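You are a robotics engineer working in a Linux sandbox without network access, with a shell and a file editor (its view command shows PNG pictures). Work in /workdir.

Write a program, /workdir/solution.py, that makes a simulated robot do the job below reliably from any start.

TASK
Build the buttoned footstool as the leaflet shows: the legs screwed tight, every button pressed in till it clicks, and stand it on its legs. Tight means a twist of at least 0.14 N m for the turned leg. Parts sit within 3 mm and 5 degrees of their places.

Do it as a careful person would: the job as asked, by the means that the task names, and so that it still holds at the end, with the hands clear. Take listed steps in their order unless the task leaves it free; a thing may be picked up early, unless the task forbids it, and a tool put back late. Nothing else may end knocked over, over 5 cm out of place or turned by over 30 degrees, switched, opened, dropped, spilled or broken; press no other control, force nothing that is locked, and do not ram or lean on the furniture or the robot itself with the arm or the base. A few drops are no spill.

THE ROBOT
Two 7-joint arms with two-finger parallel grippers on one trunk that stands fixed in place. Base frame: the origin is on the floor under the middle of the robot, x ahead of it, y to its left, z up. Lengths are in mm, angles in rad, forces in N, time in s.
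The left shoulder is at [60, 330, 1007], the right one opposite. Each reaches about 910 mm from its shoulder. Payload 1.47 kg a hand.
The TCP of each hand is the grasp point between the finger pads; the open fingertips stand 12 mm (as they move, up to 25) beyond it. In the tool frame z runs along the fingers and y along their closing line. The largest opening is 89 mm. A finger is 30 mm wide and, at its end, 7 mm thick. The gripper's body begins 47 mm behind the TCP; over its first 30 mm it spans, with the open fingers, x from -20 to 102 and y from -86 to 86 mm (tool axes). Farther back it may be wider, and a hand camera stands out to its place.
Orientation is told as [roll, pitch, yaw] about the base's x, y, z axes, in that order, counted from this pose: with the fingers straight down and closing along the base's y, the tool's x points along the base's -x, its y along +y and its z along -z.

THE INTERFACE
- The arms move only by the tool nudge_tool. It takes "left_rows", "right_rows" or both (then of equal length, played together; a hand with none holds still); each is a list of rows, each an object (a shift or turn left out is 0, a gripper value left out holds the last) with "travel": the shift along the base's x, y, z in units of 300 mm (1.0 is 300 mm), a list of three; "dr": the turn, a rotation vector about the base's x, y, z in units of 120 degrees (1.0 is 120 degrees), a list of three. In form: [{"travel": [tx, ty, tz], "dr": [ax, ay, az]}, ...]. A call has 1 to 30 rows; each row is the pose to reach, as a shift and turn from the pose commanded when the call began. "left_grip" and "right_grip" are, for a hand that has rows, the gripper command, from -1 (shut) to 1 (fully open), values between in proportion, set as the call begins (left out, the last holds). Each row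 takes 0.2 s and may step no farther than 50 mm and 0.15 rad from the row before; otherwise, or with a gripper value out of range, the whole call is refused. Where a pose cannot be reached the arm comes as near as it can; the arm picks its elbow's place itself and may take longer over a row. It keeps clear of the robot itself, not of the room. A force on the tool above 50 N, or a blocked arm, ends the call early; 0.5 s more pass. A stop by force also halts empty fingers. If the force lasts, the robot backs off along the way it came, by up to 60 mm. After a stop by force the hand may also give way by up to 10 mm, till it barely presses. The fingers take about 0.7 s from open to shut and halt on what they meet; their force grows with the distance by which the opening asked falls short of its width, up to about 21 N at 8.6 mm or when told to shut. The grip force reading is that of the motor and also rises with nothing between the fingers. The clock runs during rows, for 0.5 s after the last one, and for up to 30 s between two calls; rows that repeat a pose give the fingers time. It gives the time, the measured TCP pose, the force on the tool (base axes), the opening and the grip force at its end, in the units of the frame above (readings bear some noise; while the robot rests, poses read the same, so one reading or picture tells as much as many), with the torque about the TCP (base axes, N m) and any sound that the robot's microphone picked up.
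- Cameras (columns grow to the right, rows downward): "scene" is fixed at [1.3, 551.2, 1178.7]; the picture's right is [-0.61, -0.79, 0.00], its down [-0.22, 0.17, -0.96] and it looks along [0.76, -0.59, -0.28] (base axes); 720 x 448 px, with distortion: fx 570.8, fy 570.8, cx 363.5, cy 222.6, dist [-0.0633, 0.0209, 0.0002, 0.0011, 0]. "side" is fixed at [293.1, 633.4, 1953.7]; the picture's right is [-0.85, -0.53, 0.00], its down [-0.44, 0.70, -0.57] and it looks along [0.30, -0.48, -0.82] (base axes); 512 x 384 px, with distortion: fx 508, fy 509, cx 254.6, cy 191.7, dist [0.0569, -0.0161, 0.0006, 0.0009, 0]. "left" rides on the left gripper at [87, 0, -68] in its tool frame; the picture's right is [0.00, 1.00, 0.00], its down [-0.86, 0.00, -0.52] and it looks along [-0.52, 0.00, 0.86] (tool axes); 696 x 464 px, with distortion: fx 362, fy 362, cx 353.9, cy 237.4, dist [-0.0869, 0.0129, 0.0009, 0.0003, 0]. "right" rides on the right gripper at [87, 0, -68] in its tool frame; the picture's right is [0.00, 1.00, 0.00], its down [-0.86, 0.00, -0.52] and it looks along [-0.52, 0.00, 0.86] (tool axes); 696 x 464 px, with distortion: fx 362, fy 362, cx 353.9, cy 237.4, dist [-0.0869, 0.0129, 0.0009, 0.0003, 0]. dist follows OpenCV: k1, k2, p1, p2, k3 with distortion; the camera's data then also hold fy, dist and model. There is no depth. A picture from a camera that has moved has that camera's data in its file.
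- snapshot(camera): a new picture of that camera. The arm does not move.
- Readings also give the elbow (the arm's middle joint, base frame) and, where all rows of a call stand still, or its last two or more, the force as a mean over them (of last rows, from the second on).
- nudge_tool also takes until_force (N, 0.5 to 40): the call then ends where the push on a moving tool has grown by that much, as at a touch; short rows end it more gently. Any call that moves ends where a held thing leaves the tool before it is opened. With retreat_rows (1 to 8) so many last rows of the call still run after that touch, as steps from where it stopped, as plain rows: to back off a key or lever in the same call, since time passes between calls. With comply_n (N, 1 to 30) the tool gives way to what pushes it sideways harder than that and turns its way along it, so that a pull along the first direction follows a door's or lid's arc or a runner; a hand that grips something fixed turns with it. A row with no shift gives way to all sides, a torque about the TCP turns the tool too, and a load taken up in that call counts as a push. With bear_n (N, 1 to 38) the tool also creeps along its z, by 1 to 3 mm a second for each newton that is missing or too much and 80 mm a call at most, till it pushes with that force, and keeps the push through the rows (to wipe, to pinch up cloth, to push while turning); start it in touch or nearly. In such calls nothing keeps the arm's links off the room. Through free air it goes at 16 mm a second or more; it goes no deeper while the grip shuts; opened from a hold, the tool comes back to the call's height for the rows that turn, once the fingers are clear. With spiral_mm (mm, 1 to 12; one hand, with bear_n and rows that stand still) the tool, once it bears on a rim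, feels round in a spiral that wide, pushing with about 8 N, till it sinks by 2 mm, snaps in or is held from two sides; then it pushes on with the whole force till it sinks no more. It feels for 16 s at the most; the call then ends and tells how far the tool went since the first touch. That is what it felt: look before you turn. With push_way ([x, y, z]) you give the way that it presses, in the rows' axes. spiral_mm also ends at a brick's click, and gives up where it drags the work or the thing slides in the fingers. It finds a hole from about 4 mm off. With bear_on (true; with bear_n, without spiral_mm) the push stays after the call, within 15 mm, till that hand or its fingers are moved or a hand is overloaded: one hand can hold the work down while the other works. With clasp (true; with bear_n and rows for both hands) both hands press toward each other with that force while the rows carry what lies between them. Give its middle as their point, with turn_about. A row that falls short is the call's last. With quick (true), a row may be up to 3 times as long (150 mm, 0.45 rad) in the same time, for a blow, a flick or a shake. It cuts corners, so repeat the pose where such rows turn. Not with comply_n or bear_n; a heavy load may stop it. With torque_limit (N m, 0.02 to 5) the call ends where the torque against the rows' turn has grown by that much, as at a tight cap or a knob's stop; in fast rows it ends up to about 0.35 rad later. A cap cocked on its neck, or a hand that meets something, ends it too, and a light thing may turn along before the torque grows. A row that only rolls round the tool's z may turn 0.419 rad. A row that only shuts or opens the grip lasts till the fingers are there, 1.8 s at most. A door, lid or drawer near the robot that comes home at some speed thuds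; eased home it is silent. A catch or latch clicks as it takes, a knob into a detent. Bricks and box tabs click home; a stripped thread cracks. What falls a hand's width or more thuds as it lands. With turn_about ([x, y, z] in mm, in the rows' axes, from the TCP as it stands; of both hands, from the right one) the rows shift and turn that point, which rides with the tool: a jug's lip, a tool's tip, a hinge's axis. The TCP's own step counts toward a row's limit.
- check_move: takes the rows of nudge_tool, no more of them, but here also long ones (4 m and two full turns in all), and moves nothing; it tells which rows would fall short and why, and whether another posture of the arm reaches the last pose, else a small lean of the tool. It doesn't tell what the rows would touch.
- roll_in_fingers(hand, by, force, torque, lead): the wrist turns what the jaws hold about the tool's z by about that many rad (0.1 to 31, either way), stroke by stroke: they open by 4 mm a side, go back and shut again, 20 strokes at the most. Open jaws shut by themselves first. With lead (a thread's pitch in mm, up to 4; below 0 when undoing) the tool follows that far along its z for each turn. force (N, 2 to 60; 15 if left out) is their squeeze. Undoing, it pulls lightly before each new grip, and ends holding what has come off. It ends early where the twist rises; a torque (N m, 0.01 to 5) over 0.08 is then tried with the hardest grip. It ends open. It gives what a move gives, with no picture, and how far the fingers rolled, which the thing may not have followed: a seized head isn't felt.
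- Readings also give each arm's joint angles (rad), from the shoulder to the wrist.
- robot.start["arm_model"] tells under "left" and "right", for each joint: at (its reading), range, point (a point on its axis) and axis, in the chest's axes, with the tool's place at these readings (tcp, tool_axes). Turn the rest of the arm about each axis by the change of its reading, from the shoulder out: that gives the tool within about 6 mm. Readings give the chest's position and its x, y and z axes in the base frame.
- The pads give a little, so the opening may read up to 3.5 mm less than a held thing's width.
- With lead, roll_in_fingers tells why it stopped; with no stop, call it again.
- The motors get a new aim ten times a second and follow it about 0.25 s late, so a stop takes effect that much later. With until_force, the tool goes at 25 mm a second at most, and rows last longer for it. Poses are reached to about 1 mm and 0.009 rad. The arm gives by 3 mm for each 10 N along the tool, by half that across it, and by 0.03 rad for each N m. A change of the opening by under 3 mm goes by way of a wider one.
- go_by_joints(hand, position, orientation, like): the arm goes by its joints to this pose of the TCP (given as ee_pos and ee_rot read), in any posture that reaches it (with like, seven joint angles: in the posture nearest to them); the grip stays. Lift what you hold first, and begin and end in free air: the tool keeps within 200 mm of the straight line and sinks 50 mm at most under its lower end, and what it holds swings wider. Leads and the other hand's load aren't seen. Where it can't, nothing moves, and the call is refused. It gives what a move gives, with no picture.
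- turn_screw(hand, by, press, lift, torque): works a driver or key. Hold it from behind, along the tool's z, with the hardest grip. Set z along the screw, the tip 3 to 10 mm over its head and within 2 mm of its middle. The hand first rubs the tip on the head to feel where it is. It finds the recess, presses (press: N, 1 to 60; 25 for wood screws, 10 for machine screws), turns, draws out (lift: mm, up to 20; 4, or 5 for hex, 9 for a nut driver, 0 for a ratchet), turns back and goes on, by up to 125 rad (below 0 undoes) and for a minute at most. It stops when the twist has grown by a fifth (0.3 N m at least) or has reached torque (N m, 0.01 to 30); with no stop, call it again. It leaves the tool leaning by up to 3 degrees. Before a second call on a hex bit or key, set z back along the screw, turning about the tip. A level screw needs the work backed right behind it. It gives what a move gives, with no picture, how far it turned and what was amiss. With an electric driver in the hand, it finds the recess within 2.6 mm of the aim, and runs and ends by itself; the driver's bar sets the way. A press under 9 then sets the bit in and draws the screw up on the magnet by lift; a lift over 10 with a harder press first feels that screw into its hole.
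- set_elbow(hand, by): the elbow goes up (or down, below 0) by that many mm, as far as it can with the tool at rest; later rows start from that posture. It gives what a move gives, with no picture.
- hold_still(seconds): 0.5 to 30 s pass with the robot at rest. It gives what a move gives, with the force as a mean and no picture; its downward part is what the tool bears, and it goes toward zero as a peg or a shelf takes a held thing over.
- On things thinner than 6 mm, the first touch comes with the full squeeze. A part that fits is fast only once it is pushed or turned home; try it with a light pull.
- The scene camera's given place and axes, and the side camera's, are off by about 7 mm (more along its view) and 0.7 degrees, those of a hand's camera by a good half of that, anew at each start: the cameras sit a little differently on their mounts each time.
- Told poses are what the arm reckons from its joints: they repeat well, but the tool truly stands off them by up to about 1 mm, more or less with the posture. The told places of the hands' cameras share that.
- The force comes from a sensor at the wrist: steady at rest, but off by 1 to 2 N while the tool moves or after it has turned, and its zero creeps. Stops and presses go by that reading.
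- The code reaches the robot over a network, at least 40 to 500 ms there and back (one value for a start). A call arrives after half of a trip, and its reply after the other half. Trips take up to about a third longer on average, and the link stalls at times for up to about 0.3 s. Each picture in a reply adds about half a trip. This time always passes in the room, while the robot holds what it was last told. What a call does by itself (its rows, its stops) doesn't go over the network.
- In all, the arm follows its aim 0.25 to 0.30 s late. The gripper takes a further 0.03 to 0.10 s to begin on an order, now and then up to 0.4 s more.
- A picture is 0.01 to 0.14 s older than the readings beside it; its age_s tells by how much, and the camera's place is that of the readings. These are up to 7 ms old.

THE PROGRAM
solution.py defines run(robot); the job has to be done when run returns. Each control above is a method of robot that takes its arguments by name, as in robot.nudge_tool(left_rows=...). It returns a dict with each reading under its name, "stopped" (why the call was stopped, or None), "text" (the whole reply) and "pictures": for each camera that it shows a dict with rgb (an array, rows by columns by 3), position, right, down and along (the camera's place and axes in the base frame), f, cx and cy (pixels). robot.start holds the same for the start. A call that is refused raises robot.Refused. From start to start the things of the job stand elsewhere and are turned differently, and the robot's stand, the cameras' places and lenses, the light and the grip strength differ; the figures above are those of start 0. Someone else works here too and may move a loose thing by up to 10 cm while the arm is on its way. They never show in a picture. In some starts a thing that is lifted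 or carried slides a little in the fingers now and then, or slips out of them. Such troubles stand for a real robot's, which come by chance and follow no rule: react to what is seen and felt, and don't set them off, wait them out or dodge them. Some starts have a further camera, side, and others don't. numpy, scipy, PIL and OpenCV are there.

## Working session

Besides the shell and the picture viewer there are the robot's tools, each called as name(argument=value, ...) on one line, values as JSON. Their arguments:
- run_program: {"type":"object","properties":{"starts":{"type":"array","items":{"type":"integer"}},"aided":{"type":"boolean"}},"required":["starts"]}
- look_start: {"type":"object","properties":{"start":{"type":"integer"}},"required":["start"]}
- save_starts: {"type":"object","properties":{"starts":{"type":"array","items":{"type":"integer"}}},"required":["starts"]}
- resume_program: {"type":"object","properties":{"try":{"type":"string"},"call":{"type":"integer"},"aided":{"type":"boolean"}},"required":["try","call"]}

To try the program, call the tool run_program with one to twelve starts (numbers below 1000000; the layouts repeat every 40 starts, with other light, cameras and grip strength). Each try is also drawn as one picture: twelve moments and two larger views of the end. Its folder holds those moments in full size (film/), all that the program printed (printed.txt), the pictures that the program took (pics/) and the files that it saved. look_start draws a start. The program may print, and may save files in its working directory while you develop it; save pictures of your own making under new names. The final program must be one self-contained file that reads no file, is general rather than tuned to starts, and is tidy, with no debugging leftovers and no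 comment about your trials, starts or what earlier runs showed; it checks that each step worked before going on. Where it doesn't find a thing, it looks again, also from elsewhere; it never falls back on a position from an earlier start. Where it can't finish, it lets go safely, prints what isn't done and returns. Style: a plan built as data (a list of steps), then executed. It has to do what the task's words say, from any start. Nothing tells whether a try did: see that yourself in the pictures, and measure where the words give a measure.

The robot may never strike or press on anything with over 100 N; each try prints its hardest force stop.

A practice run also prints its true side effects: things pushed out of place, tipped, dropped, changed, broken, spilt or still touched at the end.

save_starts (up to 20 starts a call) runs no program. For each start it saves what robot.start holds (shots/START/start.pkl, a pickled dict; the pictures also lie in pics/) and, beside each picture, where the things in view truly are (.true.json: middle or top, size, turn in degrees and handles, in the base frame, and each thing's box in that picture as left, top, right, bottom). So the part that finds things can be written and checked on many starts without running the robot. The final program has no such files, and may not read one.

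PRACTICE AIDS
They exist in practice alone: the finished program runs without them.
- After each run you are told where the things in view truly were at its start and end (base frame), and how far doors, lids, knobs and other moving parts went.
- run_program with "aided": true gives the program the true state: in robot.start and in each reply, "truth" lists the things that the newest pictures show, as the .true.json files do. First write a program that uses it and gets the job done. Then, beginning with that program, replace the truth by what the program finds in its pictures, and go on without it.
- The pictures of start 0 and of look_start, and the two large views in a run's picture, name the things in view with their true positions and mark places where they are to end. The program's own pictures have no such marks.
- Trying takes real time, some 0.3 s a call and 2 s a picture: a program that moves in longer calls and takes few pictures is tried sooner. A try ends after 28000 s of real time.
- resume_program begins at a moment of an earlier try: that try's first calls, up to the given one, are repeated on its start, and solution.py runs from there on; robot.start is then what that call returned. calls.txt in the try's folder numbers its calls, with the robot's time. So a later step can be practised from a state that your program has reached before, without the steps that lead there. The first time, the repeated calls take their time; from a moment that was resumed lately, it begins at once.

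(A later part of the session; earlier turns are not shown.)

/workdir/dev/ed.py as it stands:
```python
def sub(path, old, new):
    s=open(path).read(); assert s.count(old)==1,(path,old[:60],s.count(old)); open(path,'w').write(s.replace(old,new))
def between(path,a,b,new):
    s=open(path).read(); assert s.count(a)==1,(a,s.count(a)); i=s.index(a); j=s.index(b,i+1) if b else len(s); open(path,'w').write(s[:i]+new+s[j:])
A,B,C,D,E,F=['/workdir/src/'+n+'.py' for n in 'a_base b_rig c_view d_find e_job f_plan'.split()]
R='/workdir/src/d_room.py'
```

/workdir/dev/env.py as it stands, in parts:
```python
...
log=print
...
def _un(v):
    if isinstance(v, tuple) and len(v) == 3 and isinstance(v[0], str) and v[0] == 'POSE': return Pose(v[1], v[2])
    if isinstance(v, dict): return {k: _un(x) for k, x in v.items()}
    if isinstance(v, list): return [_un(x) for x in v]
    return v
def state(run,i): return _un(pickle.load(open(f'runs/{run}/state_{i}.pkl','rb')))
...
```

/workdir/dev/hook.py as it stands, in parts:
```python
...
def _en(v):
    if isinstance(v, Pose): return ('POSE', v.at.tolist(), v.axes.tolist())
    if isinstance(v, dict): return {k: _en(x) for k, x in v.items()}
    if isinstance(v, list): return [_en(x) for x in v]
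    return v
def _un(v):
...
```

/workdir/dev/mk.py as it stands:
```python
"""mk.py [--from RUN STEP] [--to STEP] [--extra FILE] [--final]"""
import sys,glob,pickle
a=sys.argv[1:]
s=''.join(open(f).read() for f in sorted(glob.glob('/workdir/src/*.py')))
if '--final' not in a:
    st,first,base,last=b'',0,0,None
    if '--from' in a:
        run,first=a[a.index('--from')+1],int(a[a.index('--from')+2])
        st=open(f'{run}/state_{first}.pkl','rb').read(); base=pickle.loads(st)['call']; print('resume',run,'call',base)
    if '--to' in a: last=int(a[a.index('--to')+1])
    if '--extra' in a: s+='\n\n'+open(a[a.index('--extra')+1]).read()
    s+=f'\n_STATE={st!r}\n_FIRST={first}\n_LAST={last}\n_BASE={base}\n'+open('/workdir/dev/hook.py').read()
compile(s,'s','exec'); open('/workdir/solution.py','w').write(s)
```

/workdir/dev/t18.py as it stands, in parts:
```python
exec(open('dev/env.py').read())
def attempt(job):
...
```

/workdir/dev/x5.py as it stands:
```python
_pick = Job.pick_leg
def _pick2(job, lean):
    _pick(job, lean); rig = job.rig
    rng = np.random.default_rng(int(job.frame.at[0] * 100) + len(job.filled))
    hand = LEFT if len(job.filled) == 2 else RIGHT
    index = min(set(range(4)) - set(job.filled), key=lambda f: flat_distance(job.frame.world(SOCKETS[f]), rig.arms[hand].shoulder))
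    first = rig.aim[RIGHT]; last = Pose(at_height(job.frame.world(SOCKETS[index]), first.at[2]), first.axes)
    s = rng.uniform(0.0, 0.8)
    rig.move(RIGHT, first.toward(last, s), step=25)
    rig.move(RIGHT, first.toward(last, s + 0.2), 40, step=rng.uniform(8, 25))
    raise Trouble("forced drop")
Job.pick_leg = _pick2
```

```bash
cd /workdir && sed -n 400,770p src/e_job.py
```

```text
            rig.follow({hand: wind_up})
            rig.grip(hand, KNOB - 4, rest=1)
            rig.follow({hand: stroke[1:]})
            rig.grip(hand, 38, rest=0)
            wind_up = stroke[-2::-1]
            if not self.strokes:
                rig.follow({hand: wind_up[:9]})
        reply = rig.call("roll_in_fingers", hand=hand, by=20, force=15, torque=TIGHT, lead=PITCH)
        rig.aim[hand] = rig.pose(hand)
        rig.grip(hand, 50, rest=0)
        rig.move(hand, Pose(socket + 135 * Z, turn(turn(Z, way) @ Y, -8) @ rig.aim[hand].axes), step=25)
        if "torque asked" not in (reply["stopped"] or ""):
            raise Trouble("the leg did not come tight")
        if self.see_leg(hand, self.filled[-1]).at[2] - socket[2] > 3:
            raise Trouble("the leg's collar does not sit on the frame")

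    def turn_frame(self, quarters):
        """Slides the frame round by its left rail, to so many quarter turns from how it lay at first."""
        rig = self.rig
        self.quarters = quarters
        self.park(RIGHT)
        self.see_frame(self.viewpoints(LEFT, self.frame.at))
        for _ in range(3):
            rail = self.rail_toward(turn(Z, -20) @ Y)
            lean = np.interp(flat_distance(rail, rig.arms[LEFT].shoulder), [760, 850], [12, 35])
            pinch = self.frame.inverse() @ Pose(rail - (18 - lean / 4) * Z,
                                                tool_axes(lean, heading(rail - self.frame.at) - 90)).back(24)
            corners = np.vstack([FRAME_CORNERS, pinch.world([[x, y, 0] for x in (20, -20) for y in (34, -34)])])
            goal = self.settled(Pose([self.board.at[0], 5, 0], turn(Z, 90 * quarters - 90) @ self.board.axes), corners, 0)
            angle = np.degrees(self.frame.turn_to(goal)[2])
            if abs(angle) < 4 and np.all(np.abs(self.frame.at - goal.at - 12 * X) < [25, 15, 5]):
                return
            rig.travel(LEFT, self.frame @ pinch + [-30, 0, 130])
            rig.move(LEFT, self.frame @ pinch + 35 * Z, 34)
            rig.move(LEFT, self.frame @ pinch, step=15)
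            rig.grip(LEFT, SHUT)
            if abs(rig.width(LEFT) - RAIL) > 4:
                raise Trouble("the fingers missed the rail")
            first, self.frame = self.frame, self.frame.toward(goal, 0.5)
            path = [self.settled(first.swung(first.at, Z, share * angle) + share ** 3 * (goal.at - first.at), corners, 1.5)
                    for share in np.linspace(0, 1, 29)]
            rig.follow({LEFT: [pose @ pinch for pose in path + [goal]]})
            rig.grip(LEFT, 32)
            self.frame = goal
            rig.shift(LEFT, 30 * Z)
            rig.shift(LEFT, [-40, 15, 100])
            self.see_frame(self.viewpoints(LEFT, self.frame.at))
        raise Trouble("the frame did not come to its place")

    # ---- turning the stool over

    def tumble(self, grips, angle, place):
        """Both hands roll the stool toward the robot, close above the board."""
        middle = self.frame.world([0, 0, -THICKNESS / 2])
        slide = self.board.world([*place, 0]) - middle
        path = [self.settled(self.frame.swung(middle, self.frame.axes[:, 0], -angle * share) + share * slide, STOOL_CORNERS, 4)
                for share in np.linspace(0, 1, 29)]
        path.append(self.settled(path[-1], STOOL_CORNERS, 0))
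        self.rig.follow({hand: [pose @ grip for pose in path] for hand, grip in grips.items()})
        self.frame = path[-1]

    def tip_on_side(self):
        """Takes the two far legs and lays the stool on its long side."""
        rig = self.rig
        self.park(LEFT)
        grips = {hand: Pose(SOCKETS[0] * [side, -1, 0] + 76 * Z, tool_axes(50, -90 - side * 70, 0)).back(6)
                 for hand, side in SIDE.items()}
        for hand in (RIGHT, LEFT):
            rig.travel(hand, (self.frame @ grips[hand]).back(60) + 70 * Z, TUCK[hand])
        rig.move_both({hand: (self.frame @ grip).back(55) for hand, grip in grips.items()}, 55)
        rig.move_both({hand: self.frame @ grip for hand, grip in grips.items()}, step=15)
        rig.grip(SIDE, SHUT)
        if any(abs(rig.width(hand) - KNOB) > 5 for hand in SIDE):
            raise Trouble("the fingers missed a leg")
        self.tumble(grips, 90, (self.bounds[0] + 110, self.board.local(self.frame.at)[1]))

    def stand_up(self):
        """One hand after the other changes over to a short rail; then they set the stool on its legs."""
        rig = self.rig
        grips = {hand: Pose([side * (HALF_LENGTH - 3), 0, -THICKNESS / 2], turn(X, 90) @ tool_axes(45, 90 + side * 90, 0))
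                 for hand, side in SIDE.items()}
        for hand, grip in grips.items():
            if rig.holds(hand):
                rig.grip(hand, 55)
                rig.move(hand, rig.aim[hand].back(60), step=20)
                seen, share = STOOL.fit([rig.look(hand)], self.frame, np.diag([4, 4, 1]), 0.02 * np.eye(3), reach=8)
                log('side', seen.at, seen.at - self.frame.at, np.degrees(self.frame.turn_to(seen)), share)
                if share < 0.6 or flat_distance(seen.at, self.frame.at) > 9:
                    raise Trouble("the stool does not lie where it should")
                rig.shift(hand, 90 * Z)
            rig.travel(hand, (self.frame @ grip).back(70) + [-50, 0, 90], TUCK[hand])
            rig.move(hand, (self.frame @ grip).back(60), 66)
            rig.move(hand, self.frame @ grip, step=15)
            rig.grip(hand, SHUT)
            if abs(rig.width(hand) - THICKNESS) > 5:
                raise Trouble("the fingers missed the rail")
        self.tumble(grips, np.degrees(np.arccos(-self.frame.axes[2, 2])), (self.bounds[0] + 108, self.bounds[2] - 222))
        rig.grip(SIDE, 54)
        rig.move_both({hand: rig.aim[hand].back(46).dipped(16) + 3 * Z for hand in SIDE}, step=12)
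        rig.move_both({hand: rig.aim[hand] + 120 * Z for hand in SIDE})

    def turn_over(self):
        if self.frame.axes[2, 2] > 0.7:
            self.tip_on_side()
        if self.frame.axes[2, 2] > -0.7:
            self.stand_up()
        self.park(LEFT)
        self.see_frame(self.viewpoints(RIGHT, self.seat().at))
        if self.frame.axes[2, 2] > 0:
            raise Trouble("the stool does not stand on its legs")

    # ---- the pad

    def seat(self):
        """Where the pad belongs in the upright stool, its toe to the right."""
        return same_way(self.frame @ Pose((RECESS - THICKNESS - PAD_THICKNESS) * Z, turn(X, 180)), Pose(Z, turn(Z, -90)))

    def level_pad(self):
        """Notes that the pad lies flat in the recess. If it is off by more than its play, the stool has moved."""
        seat = self.seat()
        self.pad = same_way(Pose(at_height(self.pad.at, seat.at[2]), turn(Z, heading(self.pad.axes[:, 0]))), seat)
        if flat_distance(self.pad.world(HOLES), seat.world(HOLES)).max() > 3:
            self.frame = self.pad @ seat.inverse() @ self.frame
        self.padded = True

    def pick_pad(self):
        """Hooks a finger under the pad's near end, raises that end, takes a deeper hold and lifts."""
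        rig = self.rig
        floor = self.board.at[2]
        self.pad = same_way(self.pad, self.board)
        self.see_pad(self.viewpoints(LEFT, self.pad.at))
        heel, way = self.pad.world(HEEL), heading(self.pad.axes[:, 0])
        ahead = turn(Z, way) @ X
        log('pad', self.pad.at, way, heel)
        if heel[2] - floor < 8:
            raise Trouble("no finger fits under the pad")
        start = under(heel - 10 * ahead, way, 52, 80, 9)
        rig.travel(LEFT, start + 90 * Z, -0.3)
        rig.move(LEFT, start + 6 * Z, 80, step=20, rest=1)
        rig.shift(LEFT, -9 * Z, step=1, until_force=2)
        log('board touch', rig.pose(LEFT).at - start.at)
        rig.move(LEFT, Pose(at_height(start.at, rig.pose(LEFT).at[2] + 0.8) + 12 * ahead, start.axes), step=2)
        toe = at_height(self.pad.world(TOE), floor)
        heels = [sloped(toe + (2 + slope / 13) * ahead, way, slope).world(HEEL)
                 for slope in np.linspace(1 + np.degrees((heel[2] - floor) / PAD_LENGTH), 52, 25)]
        rig.follow({LEFT: [under(heel, way, 52, 80, 9) for heel in heels]})
        rig.move(LEFT, under(heels[-1], way, 52, 80, 28), step=3)
        for width in (68, 56, 44):
            rig.move(LEFT, under(heels[-1], way, 52, width, 28), width)
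        rig.move(LEFT, under(heels[-1], way, 52, PAD_THICKNESS, 28), SHUT, rest=2)
        if abs(rig.width(LEFT) - PAD_THICKNESS) > 5:
            raise Trouble("the fingers do not hold the pad")
        rig.shift(LEFT, 150 * Z, step=10)
        return under(HEEL, 0, 0, PAD_THICKNESS, 26).inverse()

    def see_held_pad(self, held):
        """The pad's pose in the left hand, as the right hand's camera sees it."""
        view, tool = self.rig.look(RIGHT), self.rig.pose(LEFT)
        pad = fit_marks(view, tool @ held, EYELETS, search=18, free=True)
        if pad is None:
            raise Trouble("the pad was not found in the hand")
        log('pad in hand', (tool @ held).local(pad.at), np.degrees((tool @ held).turn_to(pad)))
        self.pad = pad
        return tool.inverse() @ pad

    def lay_pad(self):
        """Puts one corner of the toe into the recess, then the other, and lets the heel down from a finger."""
        rig = self.rig
        watch = tool_axes(25, 60)
        rig.travel(RIGHT, Pose(self.seat().at - watch @ [-10, 0, 190], watch))
        held = self.pick_pad()
        self.see_frame([rig.look(RIGHT)])
        seat, pad = self.seat(), rig.aim[LEFT] @ held
        way = heading(seat.axes[:, 0])
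        over = sloped(seat.world(TOE + [-10, 0, 35]), way, 14)
        rows = np.linspace([*pad.at[:2], heading(pad.axes[:, 0]), 52], [*over.at[:2], way, 14], 31)[1:]
        rig.follow({LEFT: [Pose(at_height(row, pose.at[2]), pose.axes) @ held.inverse()
                           for row in rows for pose in [sloped(over.world(TOE), *row[2:])]]})

        def tucked(aside, height, roll):
            pose = sloped(seat.world(TOE + [-9, aside, height]), way, 14)
            return pose.swung(pose.world(TOE - PAD_WIDTH / 2 * Y), pose.axes[:, 0], roll) @ held.inverse()

        for _ in range(3):
            held = self.see_held_pad(held)
            stages = [(5, 24, 7), (5, 4, 7), (-2.8, 4, 7), (-2.8, 4, 0), (-1, 3, 0)]
            rig.move(LEFT, tucked(*stages[0]), step=8)
            rig.follow({LEFT: [tucked(*row) for pair in zip(stages, stages[1:]) for row in np.linspace(*pair, 8)[1:]]})
            held = self.see_held_pad(held)
            log('toe', seat.local(self.pad.world(TOE)) - TOE, np.degrees(seat.turn_to(self.pad)))
            if all(seat.local(self.pad.world(TOE + side * PAD_WIDTH / 2 * Y))[2] - TOE[2] < RECESS - 5 for side in (1, -1)):
                break
            rig.move(LEFT, tucked(0, 35, 0), step=8)
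        rig.move(LEFT, sloped(seat.world(TOE - 4 * X), way, 7.5) @ held.inverse(), step=3)
        rig.shift(LEFT, 6.5 * seat.axes[:, 0], step=0.8, until_force=2)
        heel = (rig.pose(LEFT) @ held).world(HEEL)
        overlap = tip_length(PAD_THICKNESS) - held.world(HEEL)[2]
        log('overlap', overlap, seat.local(heel))
        for width in (46, 56, 66, 76):
            rig.move(LEFT, under(heel, way, 7.5, width, overlap), width)
        rig.follow({LEFT: [under(heel, way, slope, 76, overlap) for slope in np.linspace(7.5, 40, 9)]
                    + [under(heel - 5 * share * Z, way, 40 + 12 * share, 76, overlap - share * (overlap + 8))
                       for share in np.linspace(0, 1, 16)]})
        rig.move(LEFT, rig.aim[LEFT].back(40) + 30 * Z, step=15)

    def push_pad(self, extra):
        """Shut fingers push on the pad's side, where it stands farthest out of the recess."""
        rig = self.rig
        seat = same_way(self.seat(), self.pad)
        half = np.array([PAD_LENGTH, PAD_WIDTH, 0]) / 2

        def excess(spot, out):
            low = spot - PAD_THICKNESS * Z
            return (seat.local(self.pad.world(low)) - low) @ out

        spots = [(half * (out + share * np.cross(Z, out)), out, abs(share)) for out in (X, Y, -X, -Y) for share in (0, 0.6, -0.6)]
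        spot, out, _ = max(spots, key=lambda choice: excess(*choice[:2]) - 2.5 * choice[2])
        edge, inward = self.pad.world(spot), -unit(at_height(self.pad.axes @ out, 0))
        hand = min(SIDE, key=lambda side: flat_distance(edge, rig.arms[side].shoulder))
        lean = np.interp(flat_distance(edge, rig.arms[hand].shoulder), [660, 830], [6, 38])
        axes = tool_axes(lean, rig.bearing(hand, edge))
        tool = poke(edge - 11 * Z, axes)
        tips = tool.world([[x, y, tip_length(SHUT) - z] for x in range(-15, 16, 2) for y in (7, -7) for z in range(12)])
        tool += -((tips[tips[:, 2] < edge[2]] - edge) @ inward).max() * inward
        log('push', hand, spot, excess(spot, out))
        self.park(OTHER[hand])
        rig.travel(hand, tool + (60 * Z - 8 * inward))
        rig.move(hand, tool + -8 * inward, SHUT, step=15, rest=1)
        rig.move(hand, tool + (min(excess(spot, out), 40) + extra) * inward, step=1.5, until_force=6)
        rig.shift(hand, -6 * inward, step=3)
        rig.shift(hand, 60 * Z, 50)

    def fit_pad(self):
        """Lays the pad in and sees that it lies flat; while it rests on the rim, a fingertip pushes it home."""
        if self.pad.at[2] < self.seat().at[2] - RECESS:
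            self.lay_pad()
        for attempt in range(10):
            self.park(LEFT)
            seat = self.seat()
            self.see_pad(self.viewpoints(RIGHT, seat.at))
            log('laid', seat.local(self.pad.at), np.degrees(seat.turn_to(self.pad)))
            if self.pad.at[2] < seat.at[2] - RECESS:
                break
            if self.pad.at[2] < seat.at[2] + RECESS / 2 and self.pad.axes[2, 2] > np.cos(np.radians(1.3)):
                self.level_pad()
                return
            self.push_pad(1.5 + attempt / 3)
        raise Trouble("the pad does not lie flat in the frame")

    # ---- buttons

    def button_attitude(self, point):
        """The lean and way with which the right hand works at a point of the pad."""
        reach = flat_distance(point, self.rig.arms[RIGHT].shoulder)
        return np.interp(reach, [710, 800], [17, 29]), self.rig.bearing(RIGHT, point) - 18

    def pick_button(self, lean):
        """Draws the next button from the rack."""
        rig = self.rig
        if not self.buttons:
            raise Trouble("no further button was found")
        self.buttons.sort(key=lambda button: button[1])
        top = self.buttons[-1]
        axes = tool_axes(lean, heading(self.board.axes[:, 0]), 0)
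        rig.travel(RIGHT, Pose(top + [-15, 0, 175], axes))
        rig.move(RIGHT, Pose(top + 25 * Z, axes).back(18), 38, rest=1)
        head, share = HEAD.fit([rig.look(RIGHT)], Pose(top), np.diag([3, 3, 0.2]))
        log('head', head.at - top, share)
        if share < 0.5:
            raise Trouble("the button is not where it was")
        rig.move(RIGHT, Pose(head.at - 6.5 * Z, axes).back(18), step=10)
        self.take(head, HEAD_WIDTH)
        self.buttons.pop()
        rig.follow({RIGHT: [rig.aim[RIGHT] + rise * Z for rise in (6, 14, 24, 36, 60, 90, 120, 150, 175)]})

    def set_button(self, index):
        """Threads the next button into an eyelet, and on into the frame's hole below it."""
        rig = self.rig
        eyelet = self.pad.world(HOLES[index])
        lean, way = self.button_attitude(eyelet)
        self.park(LEFT)
        if self.taken is None:
            self.pick_button(lean)
        else:
            rig.travel(RIGHT, self.taken + 180 * Z)
        tip, axes = self.held.world(-BUTTON_LENGTH * Z), self.upright(way)
        rig.clicked = False
        for count, offset in enumerate(search_pattern(2)):
            rig.move(RIGHT, Pose(eyelet + (18 + count % 2 * 8) * Z - axes @ tip, axes), step=30, rest=1)
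            view, tool = rig.look(RIGHT), rig.pose(RIGHT)
            pixel = view.disc(eyelet, self.pad.axes, 5.5, 8)
            if pixel is None:
                if count:
                    raise Trouble("the eyelet is not where it was")
                continue
            log('tip', find_stem_tip(view, tool.world(tip)) - tool.world(tip))
            eyelet, tip = view.on_plane(pixel[None], eyelet)[0], tool.local(find_stem_tip(view, tool.world(tip)))
            log('eyelet', eyelet - self.seat().world(HOLES[index]))
            rig.move(RIGHT, Pose(eyelet + offset + 5 * Z - axes @ tip, axes), step=15)
            rig.shift(RIGHT, -16 * Z, step=2, until_force=4)
            depth = eyelet[2] - rig.pose(RIGHT).world(tip)[2]
            log('peck', offset, rig.pose(RIGHT).world(tip) - eyelet)
            if depth > 6:
                break
            tip = tip + min(depth, 0) * Z @ axes
        else:
            raise Trouble("the stem did not find its eyelet")
        waist = self.held.at + 0.4 * (tip - self.held.at)
        rig.move(RIGHT, Pose(self.seat().world(HOLES[index] - 3 * Z) - axes @ waist, axes), step=3, until_force=7)
        log('in', rig.pose(RIGHT).world(tip) - eyelet)
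        rig.grip(RIGHT, 34, rest=1)
        self.taken = None
        rig.shift(RIGHT, 30 * Z)

    def head_offsets(self, view, indices):
        """For those of the buttons that show in a picture, how far each stands from its hole in the frame."""
        offsets = {}
        for index in indices:
            top = self.seat().world(HOLES[index] + (HEAD_HEIGHT + 1) * Z)
            head, share = HEAD.fit([view], Pose(top), np.diag([2, 2, 1]))
            log('loose', head.at - top, share)
            if share > 0.6 and flat_distance(head.at, top) < 7:
                offsets[index] = at_height(head.at - top, 0)
        return offsets

    def centre_button(self, index, extra):
        """Shifts the pad within its play, so that a loose button comes over its hole."""
        for view in self.viewpoints(RIGHT, self.seat().at):
            loose, fast = self.head_offsets(view, [index]), self.head_offsets(view, self.fastened)
            if loose:
                self.pad = self.seat() + loose[index]
                self.frame += sum(fast.values()) / max(len(fast), 1)
                self.push_pad(extra)
                self.pad = self.seat()
                self.park(LEFT)
                return
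        raise Trouble("the button is not where it was")

    def press_button(self, index):
        """Presses on a button's head till it clicks."""
        rig = self.rig
        for attempt in range(4):
            if attempt:
                self.centre_button(index, 0.7 * (attempt - 1))
            top = self.seat().world(HOLES[index] + HEAD_HEIGHT * Z)
            touch = poke(top, tool_axes(*self.button_attitude(top), 0))
            if np.linalg.norm(rig.aim[RIGHT].turn_to(touch)) > 0.2:
                rig.travel(RIGHT, touch + 80 * Z)
            rig.move(RIGHT, touch + 10 * Z, SHUT, rest=1)
            rig.shift(RIGHT, -20 * Z, step=1.5, until_force=10)
            log('pressed', rig.pose(RIGHT).at - touch.at, int(rig.clicked))
            rig.move(RIGHT, touch + 50 * Z, 38)
            if rig.clicked:
                self.fastened.append(index)
                return
        raise Trouble("the button did not click")

    def inspect(self):
        """Sees that all the heads sit in their places, and takes the hands away."""
        unseen = set(self.fastened)
        for view in self.viewpoints(RIGHT, self.seat().at):
            unseen -= set(self.head_offsets(view, unseen))
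            if not unseen:
                self.park(RIGHT)
                return
        raise Trouble("not all the buttons sit in their places")
```

```bash
cd /workdir && cat > /tmp/e.py <<'EOF'
exec(open('dev/ed.py').read())
H='dev/hook.py'
sub(H,"    if isinstance(v, list): return [_en(x) for x in v]\n","    if isinstance(v, (list, tuple)): return type(v)(_en(x) for x in v)\n")
for f in (H,'dev/env.py'):
    sub(f,"    if isinstance(v, list): return [_un(x) for x in v]\n","    if isinstance(v, (list, tuple)): return type(v)(_un(x) for x in v)\n")
open(H,'a').write('''
_run = run
def run(robot):
    try: _run(robot)
    except Exception as e:
        log('CRASH', _tb.format_exc()); print('CRASH', repr(e)[:200])
''')
EOF
python3 /tmp/e.py && python3 dev/mk.py --extra dev/x5.py --to 11 && python3 - <<'EOF'
import pickle
g={'__name__':'x'}
exec(open('/workdir/solution.py').read(),g)
P=g['Pose']
v={'f':[(P([1,2,3]),4,5)],'b':(1,2,3)}
print(g['_un'](pickle.loads(pickle.dumps(g['_en'](v)))))
EOF
```

```text
{'f': [(<x.Pose object at 0x7f67ba7b8550>, 4, 5)], 'b': (1, 2, 3)}
```

run_program(starts=[41,42,45,49,50,51], aided=true)

```text
start 41: the program ran to its end; ended at 282 s after 144 calls; force stops 0; side effects: none; picture: runs/023_start41/film.png
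truly, at the start (base frame, mm): footstool frame middle [742.0, 8.0, 789.0], turned -90.0 degrees; stool pad middle [751.0, 268.0, 799.0], turned 0.0 degrees; turned leg middle [663.0, -277.0, 824.0], turned -90.0 degrees; turned leg middle [662.0, -202.0, 824.0], turned -90.0 degrees; turned leg middle [748.0, -277.0, 824.0], turned -90.0 degrees; turned leg middle [747.0, -202.0, 824.0], turned -90.0 degrees; covered button middle [580.0, 175.0, 794.0], turned -90.0 degrees; covered button middle [580.0, 119.0, 794.0], turned -90.0 degrees; covered button middle [580.0, 63.0, 794.0], turned -90.0 degrees; covered button middle [580.0, 7.0, 794.0], turned -90.0 degrees; covered button middle [580.0, -49.0, 794.0], turned -90.0 degrees; covered button middle [581.0, -105.0, 794.0], turned -90.0 degrees; covered button middle [581.0, -161.0, 794.0], turned -90.0 degrees
truly, at the end (base frame, mm): footstool frame middle [742.0, 8.0, 789.0], turned -90.0 degrees; stool pad middle [751.0, 268.0, 799.0], turned 0.0 degrees; turned leg middle [663.0, -277.0, 824.0], turned -90.0 degrees; turned leg middle [662.0, -202.0, 824.0], turned -90.0 degrees; turned leg middle [748.0, -277.0, 824.0], turned -90.0 degrees; turned leg middle [725.0, -3.0, 803.0], turned 24.0 degrees; covered button middle [580.0, 175.0, 794.0], turned -90.0 degrees; covered button middle [580.0, 119.0, 794.0], turned -90.0 degrees; covered button middle [580.0, 63.0, 794.0], turned -90.0 degrees; covered button middle [580.0, 7.0, 794.0], turned -90.0 degrees; covered button middle [580.0, -49.0, 794.0], turned -90.0 degrees; covered button middle [581.0, -105.0, 794.0], turned -90.0 degrees; covered button middle [581.0, -161.0, 794.0], turned -90.0 degrees; grey job board middle [722.0, 8.0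, 779.0], turned -90.0 degrees; leaflet middle [1039.0, 137.0, 893.0], turned -96.0 degrees
Trouble with 'set the first leg in': forced drop
Trouble with 'set the first leg in': go_by_joints was refused: it found no way there; nothing moved
Trouble with 'set the first leg in': go_by_joints was refused: it found no way there; nothing moved
Trouble with 'set the first leg in': go_by_joints was refused: it found no way there; nothing moved
Not done: set the first leg in; screw the first leg tight; slide the frame a quarter round; set the second leg in; screw the second leg tight; slide the frame another quarter round; set the third leg in; screw the third leg tight; set the fourth leg in; screw the fourth leg tight

start 42: the program ran to its end; ended at 342 s after 169 calls; force stops 0; side effects: none; picture: runs/023_start42/film.png
truly, at the start (base frame, mm): footstool frame middle [723.0, -15.0, 789.0], turned -89.0 degrees; stool pad middle [729.0, 245.0, 799.0], turned 1.0 degrees; turned leg middle [648.0, -302.0, 824.0], turned -89.0 degrees; turned leg middle [647.0, -227.0, 824.0], turned -89.0 degrees; turned leg middle [733.0, -300.0, 824.0], turned -89.0 degrees; turned leg middle [732.0, -225.0, 824.0], turned -89.0 degrees; covered button middle [559.0, 149.0, 794.0], turned -89.0 degrees; covered button middle [560.0, 93.0, 794.0], turned -89.0 degrees; covered button middle [561.0, 37.0, 794.0], turned -89.0 degrees; covered button middle [561.0, -19.0, 794.0], turned -89.0 degrees; covered button middle [562.0, -75.0, 794.0], turned -89.0 degrees; covered button middle [563.0, -131.0, 794.0], turned -89.0 degrees; covered button middle [564.0, -187.0, 794.0], turned -89.0 degrees; grey job board middle [703.0, -16.0, 779.0], turned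 -89.0 degrees
truly, at the end (base frame, mm): footstool frame middle [720.0, -16.0, 789.0], turned -89.0 degrees; stool pad middle [729.0, 245.0, 799.0], turned 1.0 degrees; turned leg middle [648.0, -302.0, 824.0], turned -89.0 degrees; turned leg middle [647.0, -227.0, 824.0], turned -89.0 degrees; turned leg middle [733.0, -300.0, 824.0], turned -89.0 degrees; turned leg middle [690.0, -17.0, 803.0], turned 1.0 degrees; covered button middle [559.0, 149.0, 794.0], turned -89.0 degrees; covered button middle [560.0, 93.0, 794.0], turned -89.0 degrees; covered button middle [561.0, 37.0, 794.0], turned -89.0 degrees; covered button middle [561.0, -19.0, 794.0], turned -89.0 degrees; covered button middle [562.0, -75.0, 794.0], turned -89.0 degrees; covered button middle [563.0, -131.0, 794.0], turned -89.0 degrees; covered button middle [564.0, -187.0, 794.0], turned -89.0 degrees; grey job board middle [703.0, -16.0, 779.0], turned -89.0 degrees; leaflet middle [1015.0, -47.0, 893.0], turned -96.0 degrees
Trouble with 'set the first leg in': forced drop
Trouble with 'set the first leg in': go_by_joints was refused: it found no way there; nothing moved
Trouble with 'set the first leg in': go_by_joints was refused: it found no way there; nothing moved
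Trouble with 'set the first leg in': stopped in row 5 (right hand): the arm was blocked (forearm on something outside); the commanded pose is now the measured one
Trouble with letting go: stopped in row 4 (right hand): the arm was blocked (forearm on something outside); the commanded pose is now the measured one
Not done: set the first leg in; screw the first leg tight; slide the frame a quarter round; set the second leg in; screw the second leg tight; slide the frame another quarter round; set the third leg in; screw the third leg tight; set the fourth leg in; screw the fourth leg tight

start 45: the program ran to its end; ended at 247 s after 127 calls; force stops 0; side effects: fs leg3 is still touched; picture: runs/023_start45/film.png
truly, at the start (base frame, mm): footstool frame middle [738.0, -13.0, 789.0], turned -87.0 degrees; stool pad middle [736.0, 247.0, 799.0], turned 3.0 degrees; turned leg middle [670.0, -301.0, 824.0], turned -87.0 degrees; turned leg middle [667.0, -226.0, 824.0], turned -87.0 degrees; turned leg middle [755.0, -297.0, 824.0], turned -87.0 degrees; turned leg middle [752.0, -222.0, 824.0], turned -87.0 degrees; covered button middle [569.0, 147.0, 794.0], turned -87.0 degrees; covered button middle [571.0, 91.0, 794.0], turned -87.0 degrees; covered button middle [574.0, 35.0, 794.0], turned -87.0 degrees; covered button middle [576.0, -21.0, 794.0], turned -87.0 degrees; covered button middle [579.0, -77.0, 794.0], turned -87.0 degrees; covered button middle [581.0, -133.0, 794.0], turned -87.0 degrees; covered button middle [584.0, -189.0, 794.0], turned -87.0 degrees; grey job board middle [718.0, -14.0, 779.0], turned -87.0 degrees
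truly, at the end (base frame, mm): footstool frame middle [735.0, -14.0, 789.0], turned -88.0 degrees; stool pad middle [736.0, 247.0, 799.0], turned 3.0 degrees; turned leg middle [670.0, -301.0, 824.0], turned -87.0 degrees; turned leg middle [667.0, -226.0, 824.0], turned -87.0 degrees; turned leg middle [755.0, -297.0, 824.0], turned -87.0 degrees; turned leg middle [490.0, -258.0, 1018.0], turned -20.0 degrees; covered button middle [569.0, 147.0, 794.0], turned -87.0 degrees; covered button middle [571.0, 91.0, 794.0], turned -87.0 degrees; covered button middle [574.0, 35.0, 794.0], turned -87.0 degrees; covered button middle [576.0, -21.0, 794.0], turned -87.0 degrees; covered button middle [579.0, -77.0, 794.0], turned -87.0 degrees; covered button middle [581.0, -133.0, 794.0], turned -87.0 degrees; covered button middle [584.0, -189.0, 794.0], turned -87.0 degrees; grey job board middle [718.0, -14.0, 779.0], turned -87.0 degrees; leaflet middle [1073.0, 9.0, 893.0], turned -86.0 degrees
Trouble with 'set the first leg in': forced drop
Trouble with 'set the first leg in': go_by_joints was refused: it found no way there; nothing moved
Trouble with 'set the first leg in': go_by_joints was refused: it found no way there; nothing moved
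Trouble with 'set the first leg in': go_by_joints was refused: it found no way there; nothing moved
Trouble with letting go: go_by_joints was refused: it found no way there; nothing moved
Not done: set the first leg in; screw the first leg tight; slide the frame a quarter round; set the second leg in; screw the second leg tight; slide the frame another quarter round; set the third leg in; screw the third leg tight; set the fourth leg in; screw the fourth leg tight

start 49: the program ran to its end; ended at 285 s after 161 calls; force stops 0; side effects: none; picture: runs/023_start49/film.png
truly, at the start (base frame, mm): footstool frame middle [730.0, 24.0, 789.0], turned -88.0 degrees; stool pad middle [731.0, 284.0, 799.0], turned 2.0 degrees; turned leg middle [660.0, -264.0, 824.0], turned -88.0 degrees; turned leg middle [658.0, -189.0, 824.0], turned -88.0 degrees; turned leg middle [745.0, -261.0, 824.0], turned -88.0 degrees; turned leg middle [743.0, -186.0, 824.0], turned -88.0 degrees; covered button middle [563.0, 185.0, 794.0], turned -88.0 degrees; covered button middle [565.0, 129.0, 794.0], turned -88.0 degrees; covered button middle [567.0, 73.0, 794.0], turned -88.0 degrees; covered button middle [569.0, 17.0, 794.0], turned -88.0 degrees; covered button middle [571.0, -39.0, 794.0], turned -88.0 degrees; covered button middle [573.0, -95.0, 794.0], turned -88.0 degrees; covered button middle [575.0, -151.0, 794.0], turned -88.0 degrees
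truly, at the end (base frame, mm): footstool frame middle [693.0, 9.0, 789.0], turned -88.0 degrees; stool pad middle [731.0, 284.0, 799.0], turned 2.0 degrees; turned leg middle [661.0, -265.0, 824.0], turned -87.0 degrees; turned leg middle [610.0, -197.0, 785.0], turned 0.0 degrees; turned leg middle [745.0, -261.0, 824.0], turned -88.0 degrees; turned leg middle [634.0, -95.0, 852.0], turned -36.0 degrees; covered button middle [563.0, 185.0, 794.0], turned -88.0 degrees; covered button middle [565.0, 129.0, 794.0], turned -88.0 degrees; covered button middle [567.0, 73.0, 794.0], turned -88.0 degrees; covered button middle [569.0, 17.0, 794.0], turned -88.0 degrees; covered button middle [571.0, -39.0, 794.0], turned -88.0 degrees; covered button middle [573.0, -95.0, 794.0], turned -88.0 degrees; covered button middle [575.0, -151.0, 794.0], turned -88.0 degrees; grey job board middle [710.0, 23.0, 779.0], turned -88.0 degrees
Trouble with 'set the first leg in': forced drop
Trouble with 'set the first leg in': the left hand cannot reach [ 703.   66. 1036.]
Trouble with 'set the first leg in': the frame was not found
Trouble with 'set the first leg in': forced drop
Not done: set the first leg in; screw the first leg tight; slide the frame a quarter round; set the second leg in; screw the second leg tight; slide the frame another quarter round; set the third leg in; screw the third leg tight; set the fourth leg in; screw the fourth leg tight

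start 50: the program ran to its end; ended at 261 s after 165 calls; force stops 0; side effects: none; picture: runs/023_start50/film.png
truly, at the start (base frame, mm): footstool frame middle [743.0, -7.0, 789.0], turned -93.0 degrees; stool pad middle [767.0, 252.0, 799.0], turned -3.0 degrees; turned leg middle [648.0, -288.0, 824.0], turned -93.0 degrees; turned leg middle [652.0, -213.0, 824.0], turned -93.0 degrees; turned leg middle [732.0, -292.0, 824.0], turned -93.0 degrees; turned leg middle [737.0, -217.0, 824.0], turned -93.0 degrees; covered button middle [591.0, 168.0, 794.0], turned -93.0 degrees; covered button middle [588.0, 112.0, 794.0], turned -93.0 degrees; covered button middle [585.0, 57.0, 794.0], turned -93.0 degrees; covered button middle [582.0, 1.0, 794.0], turned -93.0 degrees; covered button middle [579.0, -55.0, 794.0], turned -93.0 degrees; covered button middle [575.0, -111.0, 794.0], turned -93.0 degrees; covered button middle [572.0, -167.0, 794.0], turned -93.0 degrees; grey job board middle [723.0, -6.0, 779.0], turned -93.0 degrees
truly, at the end (base frame, mm): footstool frame middle [708.0, -1.0, 789.0], turned -92.0 degrees; stool pad middle [767.0, 252.0, 799.0], turned -3.0 degrees; turned leg middle [648.0, -288.0, 824.0], turned -93.0 degrees; turned leg middle [652.0, -213.0, 824.0], turned -93.0 degrees; turned leg middle [732.0, -292.0, 824.0], turned -93.0 degrees; turned leg middle [742.0, -172.0, 785.0], turned -95.0 degrees; covered button middle [591.0, 168.0, 794.0], turned -93.0 degrees; covered button middle [588.0, 112.0, 794.0], turned -93.0 degrees; covered button middle [585.0, 57.0, 794.0], turned -93.0 degrees; covered button middle [582.0, 1.0, 794.0], turned -93.0 degrees; covered button middle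 [579.0, -55.0, 794.0], turned -93.0 degrees; covered button middle [575.0, -111.0, 794.0], turned -93.0 degrees; covered button middle [572.0, -167.0, 794.0], turned -93.0 degrees; grey job board middle [723.0, -6.0, 779.0], turned -93.0 degrees
Trouble with 'set the first leg in': forced drop
Trouble with 'set the first leg in': the leg is not where it was
Trouble with 'set the first leg in': the fingers missed the part
Trouble with 'set the first leg in': forced drop
Not done: set the first leg in; screw the first leg tight; slide the frame a quarter round; set the second leg in; screw the second leg tight; slide the frame another quarter round; set the third leg in; screw the third leg tight; set the fourth leg in; screw the fourth leg tight

start 51: the program ran to its end; ended at 348 s after 179 calls; force stops 0; side effects: none; picture: runs/023_start51/film.png
truly, at the start (base frame, mm): footstool frame middle [731.0, 10.0, 789.0], turned -92.0 degrees; stool pad middle [751.0, 270.0, 799.0], turned -2.0 degrees; turned leg middle [640.0, -271.0, 824.0], turned -92.0 degrees; turned leg middle [643.0, -196.0, 824.0], turned -92.0 degrees; turned leg middle [725.0, -275.0, 824.0], turned -92.0 degrees; turned leg middle [728.0, -200.0, 824.0], turned -92.0 degrees; covered button middle [576.0, 184.0, 794.0], turned -92.0 degrees; covered button middle [574.0, 128.0, 794.0], turned -92.0 degrees; covered button middle [572.0, 72.0, 794.0], turned -92.0 degrees; covered button middle [570.0, 16.0, 794.0], turned -92.0 degrees; covered button middle [568.0, -40.0, 794.0], turned -92.0 degrees; covered button middle [565.0, -96.0, 794.0], turned -92.0 degrees; covered button middle [563.0, -152.0, 794.0], turned -92.0 degrees; grey job board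 middle [711.0, 11.0, 779.0], turned -92.0 degrees
truly, at the end (base frame, mm): footstool frame middle [695.0, 2.0, 789.0], turned -92.0 degrees; stool pad middle [751.0, 270.0, 799.0], turned -2.0 degrees; turned leg middle [640.0, -271.0, 824.0], turned -92.0 degrees; turned leg middle [630.0, -98.0, 852.0], turned -172.0 degrees; turned leg middle [725.0, -275.0, 824.0], turned -92.0 degrees; turned leg middle [1184.0, 3.0, 776.0], turned 122.0 degrees; covered button middle [576.0, 184.0, 794.0], turned -92.0 degrees; covered button middle [574.0, 128.0, 794.0], turned -92.0 degrees; covered button middle [572.0, 72.0, 794.0], turned -92.0 degrees; covered button middle [570.0, 16.0, 794.0], turned -92.0 degrees; covered button middle [568.0, -40.0, 794.0], turned -92.0 degrees; covered button middle [565.0, -96.0, 794.0], turned -92.0 degrees; covered button middle [563.0, -152.0, 794.0], turned -92.0 degrees; grey job board middle [711.0, 11.0, 779.0], turned -92.0 degrees
Trouble with 'set the first leg in': forced drop
Trouble with 'set the first leg in': forced drop
Trouble with 'set the first leg in': the frame was not found
Trouble with 'set the first leg in': the frame was not found
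Not done: set the first leg in; screw the first leg tight; slide the frame a quarter round; set the second leg in; screw the second leg tight; slide the frame another quarter round; set the third leg in; screw the third leg tight; set the fourth leg in; screw the fourth leg tight
```

```bash
cd /workdir; for s in 41 42 45; do echo "=== $s"; grep -E "^   #|TRUE turned|!" runs/023_start$s/log.txt | grep -v "# frame" | cut -c1-170 | head -50; done
```

```text
=== 41
   # === STEP 0 find the parts call 0 t 0.0 cpu 0
      ! stopped in row 14 (left hand): touch
   # felt 808.7 809.01
   # === STEP 1 set the first leg in call 27 t 44.5 cpu 5
   # TROUBLE Trouble('forced drop') ['go', 'set_leg', '_pick2']
      TRUE turned leg (695.0, -51.0, 816.0) 41.0 70 [775.0, 858.0]
   # stray [694.86 -51.5  815.82] [-0.15  0.92 -0.36] 0.93
   # stock [741.7    8.85 808.71] [0. 0. 1.] [750.94 268.54 815.33] 3 7
   # === STEP 1 set the first leg in call 65 t 107.1 cpu 12
   # reach in left [694.4  -48.76 831.26] [ 0.05 -0.27 -0.96] 40 [4.98]
   # reach in left [738.84  10.59 817.76] [ 0.17 -0.13 -0.98] 36.4 [3.39]
   # REFUSED go_by_joints was refused: it found no way there; nothing moved
   # TROUBLE Trouble('go_by_joints was refused: it found no way there; nothing moved') ['go', 'set_leg', 'recover_leg', 'lay_on_deck', 'reach_in', 'travel', '_logged', 'c
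      ! stopped in row 25 (left hand): touch
      TRUE turned leg (723.0, -28.0, 803.0) 23.0 86 [777.0, 830.0]
   # stray [722.95 -28.39 802.78] [-0.41  0.91 -0.07] 0.96
   # stock [742.08   8.99 808.71] [0. 0. 1.] [750.48 268.66 815.65] 3 7
   # === STEP 1 set the first leg in call 98 t 175.9 cpu 19
   # reach in left [723.04 -28.58 819.26] [ 0.1  -0.22 -0.97] 40 [7.47]
   # reach in left [755.06  -5.14 818.78] [ 0.22 -0.06 -0.97] 36.8 [6.75]
   # REFUSED go_by_joints was refused: it found no way there; nothing moved
   # TROUBLE Trouble('go_by_joints was refused: it found no way there; nothing moved') ['go', 'set_leg', 'recover_leg', 'lay_on_deck', 'reach_in', 'travel', '_logged', 'c
      ! stopped in row 28 (left hand): touch
      TRUE turned leg (722.0, -17.0, 803.0) 24.0 86 [779.0, 827.0]
   # stray [721.48 -17.14 802.54] [-0.42  0.9  -0.07] 0.96
   # stock [741.79   8.51 808.71] [0. 0. 1.] [750.57 268.87 815.55] 3 7
   # === STEP 1 set the first leg in call 131 t 248.0 cpu 27
   # reach in left [721.54 -17.28 819.02] [ 0.1  -0.22 -0.97] 40 [7.2]
   # reach in left [755.21  -6.22 819.61] [ 0.22 -0.06 -0.97] 36.8 [7.56]
   # REFUSED go_by_joints was refused: it found no way there; nothing moved
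   # TROUBLE Trouble('go_by_joints was refused: it found no way there; nothing moved') ['go', 'set_leg', 'recover_leg', 'lay_on_deck', 'reach_in', 'travel', '_logged', 'c
      ! stopped in row 27 (left hand): touch
=== 42
   # === STEP 0 find the parts call 0 t 0.0 cpu 0
      ! stopped in row 14 (left hand): touch
   # felt 808.2 807.94
   # === STEP 1 set the first leg in call 27 t 49.2 cpu 5
   # TROUBLE Trouble('forced drop') ['go', 'set_leg', '_pick2']
      TRUE turned leg (678.0, -72.0, 816.0) 62.0 69 [778.0, 855.0]
   # stray [678.03 -72.67 815.17] [-0.1   0.93 -0.35] 0.97
   # stock [722.5  -15.82 808.19] [0. 0. 1.] [728.2  244.26 815.56] 3 7
   # === STEP 1 set the first leg in call 65 t 115.4 cpu 11
   # reach in right [677.75 -70.05 830.64] [ 0.03 -0.27 -0.96] 40 [5.29]
   # reach in right [719.26 -14.87 817.13] [ 0.17 -0.13 -0.98] 36.7 [3.34]
   # REFUSED go_by_joints was refused: it found no way there; nothing moved
   # TROUBLE Trouble('go_by_joints was refused: it found no way there; nothing moved') ['go', 'set_leg', 'recover_leg', 'lay_on_deck', 'reach_in', 'travel', '_logged', 'c
      ! stopped in row 27 (right hand): touch
      TRUE turned leg (677.0, -57.0, 807.0) 46.0 82 [779.0, 835.0]
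   # stray [676.71 -57.57 805.53] [-0.08  0.99 -0.15] 0.97
   # stock [720.4  -16.25 808.19] [0. 0. 1.] [728.48 244.33 815.26] 3 7
   # === STEP 1 set the first leg in call 97 t 183.9 cpu 18
   # reach in right [676.63 -56.49 821.97] [ 0.03 -0.32 -0.95] 40 [3.06]
   # reach in right [719.13 -17.55 818.31] [ 0.11  0.2  -0.97] 36.4 [6.72]
   # REFUSED go_by_joints was refused: it found no way there; nothing moved
   # TROUBLE Trouble('go_by_joints was refused: it found no way there; nothing moved') ['go', 'set_leg', 'recover_leg', 'lay_on_deck', 'reach_in', 'travel', '_logged', 'c
      ! stopped in row 28 (right hand): touch
      TRUE turned leg (673.0, -38.0, 803.0) 169.0 86 [777.0, 829.0]
   # stray [672.51 -38.77 801.73] [-0.04  1.   -0.07] 0.98
   # stock [719.69 -16.43 808.19] [0. 0. 1.] [728.31 244.45 815.04] 3 7
   # === STEP 1 set the first leg in call 129 t 252.9 cpu 25
   # reach in right [677.11 -44.09 822.75] [-0.21  0.3  -0.93] 40 [4.42]
   # reach in right [685.26 -14.09 822.36] [ 0.22 -0.3  -0.93] 36.7 [5.47]
      ! stopped in row 21 (right hand): touch
      TRUE turned leg (690.0, -17.0, 803.0) 1.0 86 [777.0, 830.0]
   # stray [689.81 -17.34 801.6 ] [ 0.21 -0.98 -0.07] 0.97
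   # stock [719.89 -16.26 808.19] [0. 0. 1.] [728.08 244.11 815.68] 3 7
   # reach in right [700.13 -66.12 815.25] [-0.15  0.7  -0.7 ] 35 [2.66]
      ! the right forearm leant on something, up to 42 N | hardest press of base, trunk or arm so far: 37 N | stops so far: 1 | stopped in row 5 (right hand): the arm was
   # TROUBLE Trouble('stopped in row 5 (right hand): the arm was blocked (forearm on something outside); the commanded pose is now the measured one') ['go', 'set_leg', 'r
      ! the right forearm leant on something, up to 24 N | hardest press of base, trunk or arm so far: 37 N | stops so far: 1
      ! the right forearm leant on something, up to 54 N | hardest press of base, trunk or arm so far: 51 N | stops so far: 2 | stopped in row 4 (right hand): the arm was
=== 45
   # === STEP 0 find the parts call 0 t 0.0 cpu 0
      ! stopped in row 13 (left hand): touch
   # felt 809.2 808.83
   # === STEP 1 set the first leg in call 27 t 52.5 cpu 5
   # TROUBLE Trouble('forced drop') ['go', 'set_leg', '_pick2']
      TRUE turned leg (664.0, -93.0, 825.0) -154.0 87 [796.0, 853.0]
   # stray [664.05 -93.28 824.85] [-0.5   0.86 -0.09] 0.96
   # stock [737.26 -12.55 809.18] [0. 0. 1.] [735.88 247.14 817.28] 3 7
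   # === STEP 1 set the first leg in call 65 t 123.3 cpu 12
   # reach in right [640.59 -52.33 834.64] [ 0.36 -0.64 -0.68] 35 [2.31]
   # REFUSED go_by_joints was refused: it found no way there; nothing moved
   # TROUBLE Trouble('go_by_joints was refused: it found no way there; nothing moved') ['go', 'set_leg', 'travel', '_logged', 'call']
      TRUE turned leg (578.0, -82.0, 1023.0) 110.0 134 [969.0, 1078.0]
      TRUE turned leg (667.0, 28.0, 1017.0) 43.0 127 [966.0, 1068.0]
      TRUE turned leg (689.0, -26.0, 1027.0) -68.0 110 [985.0, 1069.0]
      TRUE turned leg (719.0, -210.0, 1058.0) -68.0 109 [1017.0, 1099.0]
      TRUE turned leg (711.0, -180.0, 1013.0) -142.0 137 [957.0, 1068.0]
      TRUE turned leg (491.0, -258.0, 1018.0) -20.0 134 [963.0, 1072.0]
      TRUE turned leg (491.0, -259.0, 1017.0) -20.0 134 [963.0, 1072.0]
      TRUE turned leg (490.0, -258.0, 1018.0) -20.0 134 [963.0, 1073.0]
   # stock [734.82 -13.41 809.18] [0. 0. 1.] [735.62 247.06 817.29] 3 7
   # === STEP 1 set the first leg in call 96 t 195.3 cpu 17
   # REFUSED go_by_joints was refused: it found no way there; nothing moved
   # TROUBLE Trouble('go_by_joints was refused: it found no way there; nothing moved') ['go', 'set_leg', 'travel', '_logged', 'call']
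      TRUE turned leg (667.0, 28.0, 1016.0) 42.0 128 [965.0, 1067.0]
      TRUE turned leg (688.0, -26.0, 1027.0) -68.0 110 [985.0, 1069.0]
      TRUE turned leg (719.0, -210.0, 1057.0) -68.0 109 [1015.0, 1098.0]
      TRUE turned leg (710.0, -179.0, 1012.0) -142.0 138 [957.0, 1067.0]
   # stock [734.79 -13.41 809.18] [0. 0. 1.] [735.63 247.23 817.83] 3 7
   # === STEP 1 set the first leg in call 122 t 244.1 cpu 22
   # REFUSED go_by_joints was refused: it found no way there; nothing moved
   # TROUBLE Trouble('go_by_joints was refused: it found no way there; nothing moved') ['go', 'set_leg', 'travel', '_logged', 'call']
   # REFUSED go_by_joints was refused: it found no way there; nothing moved
```

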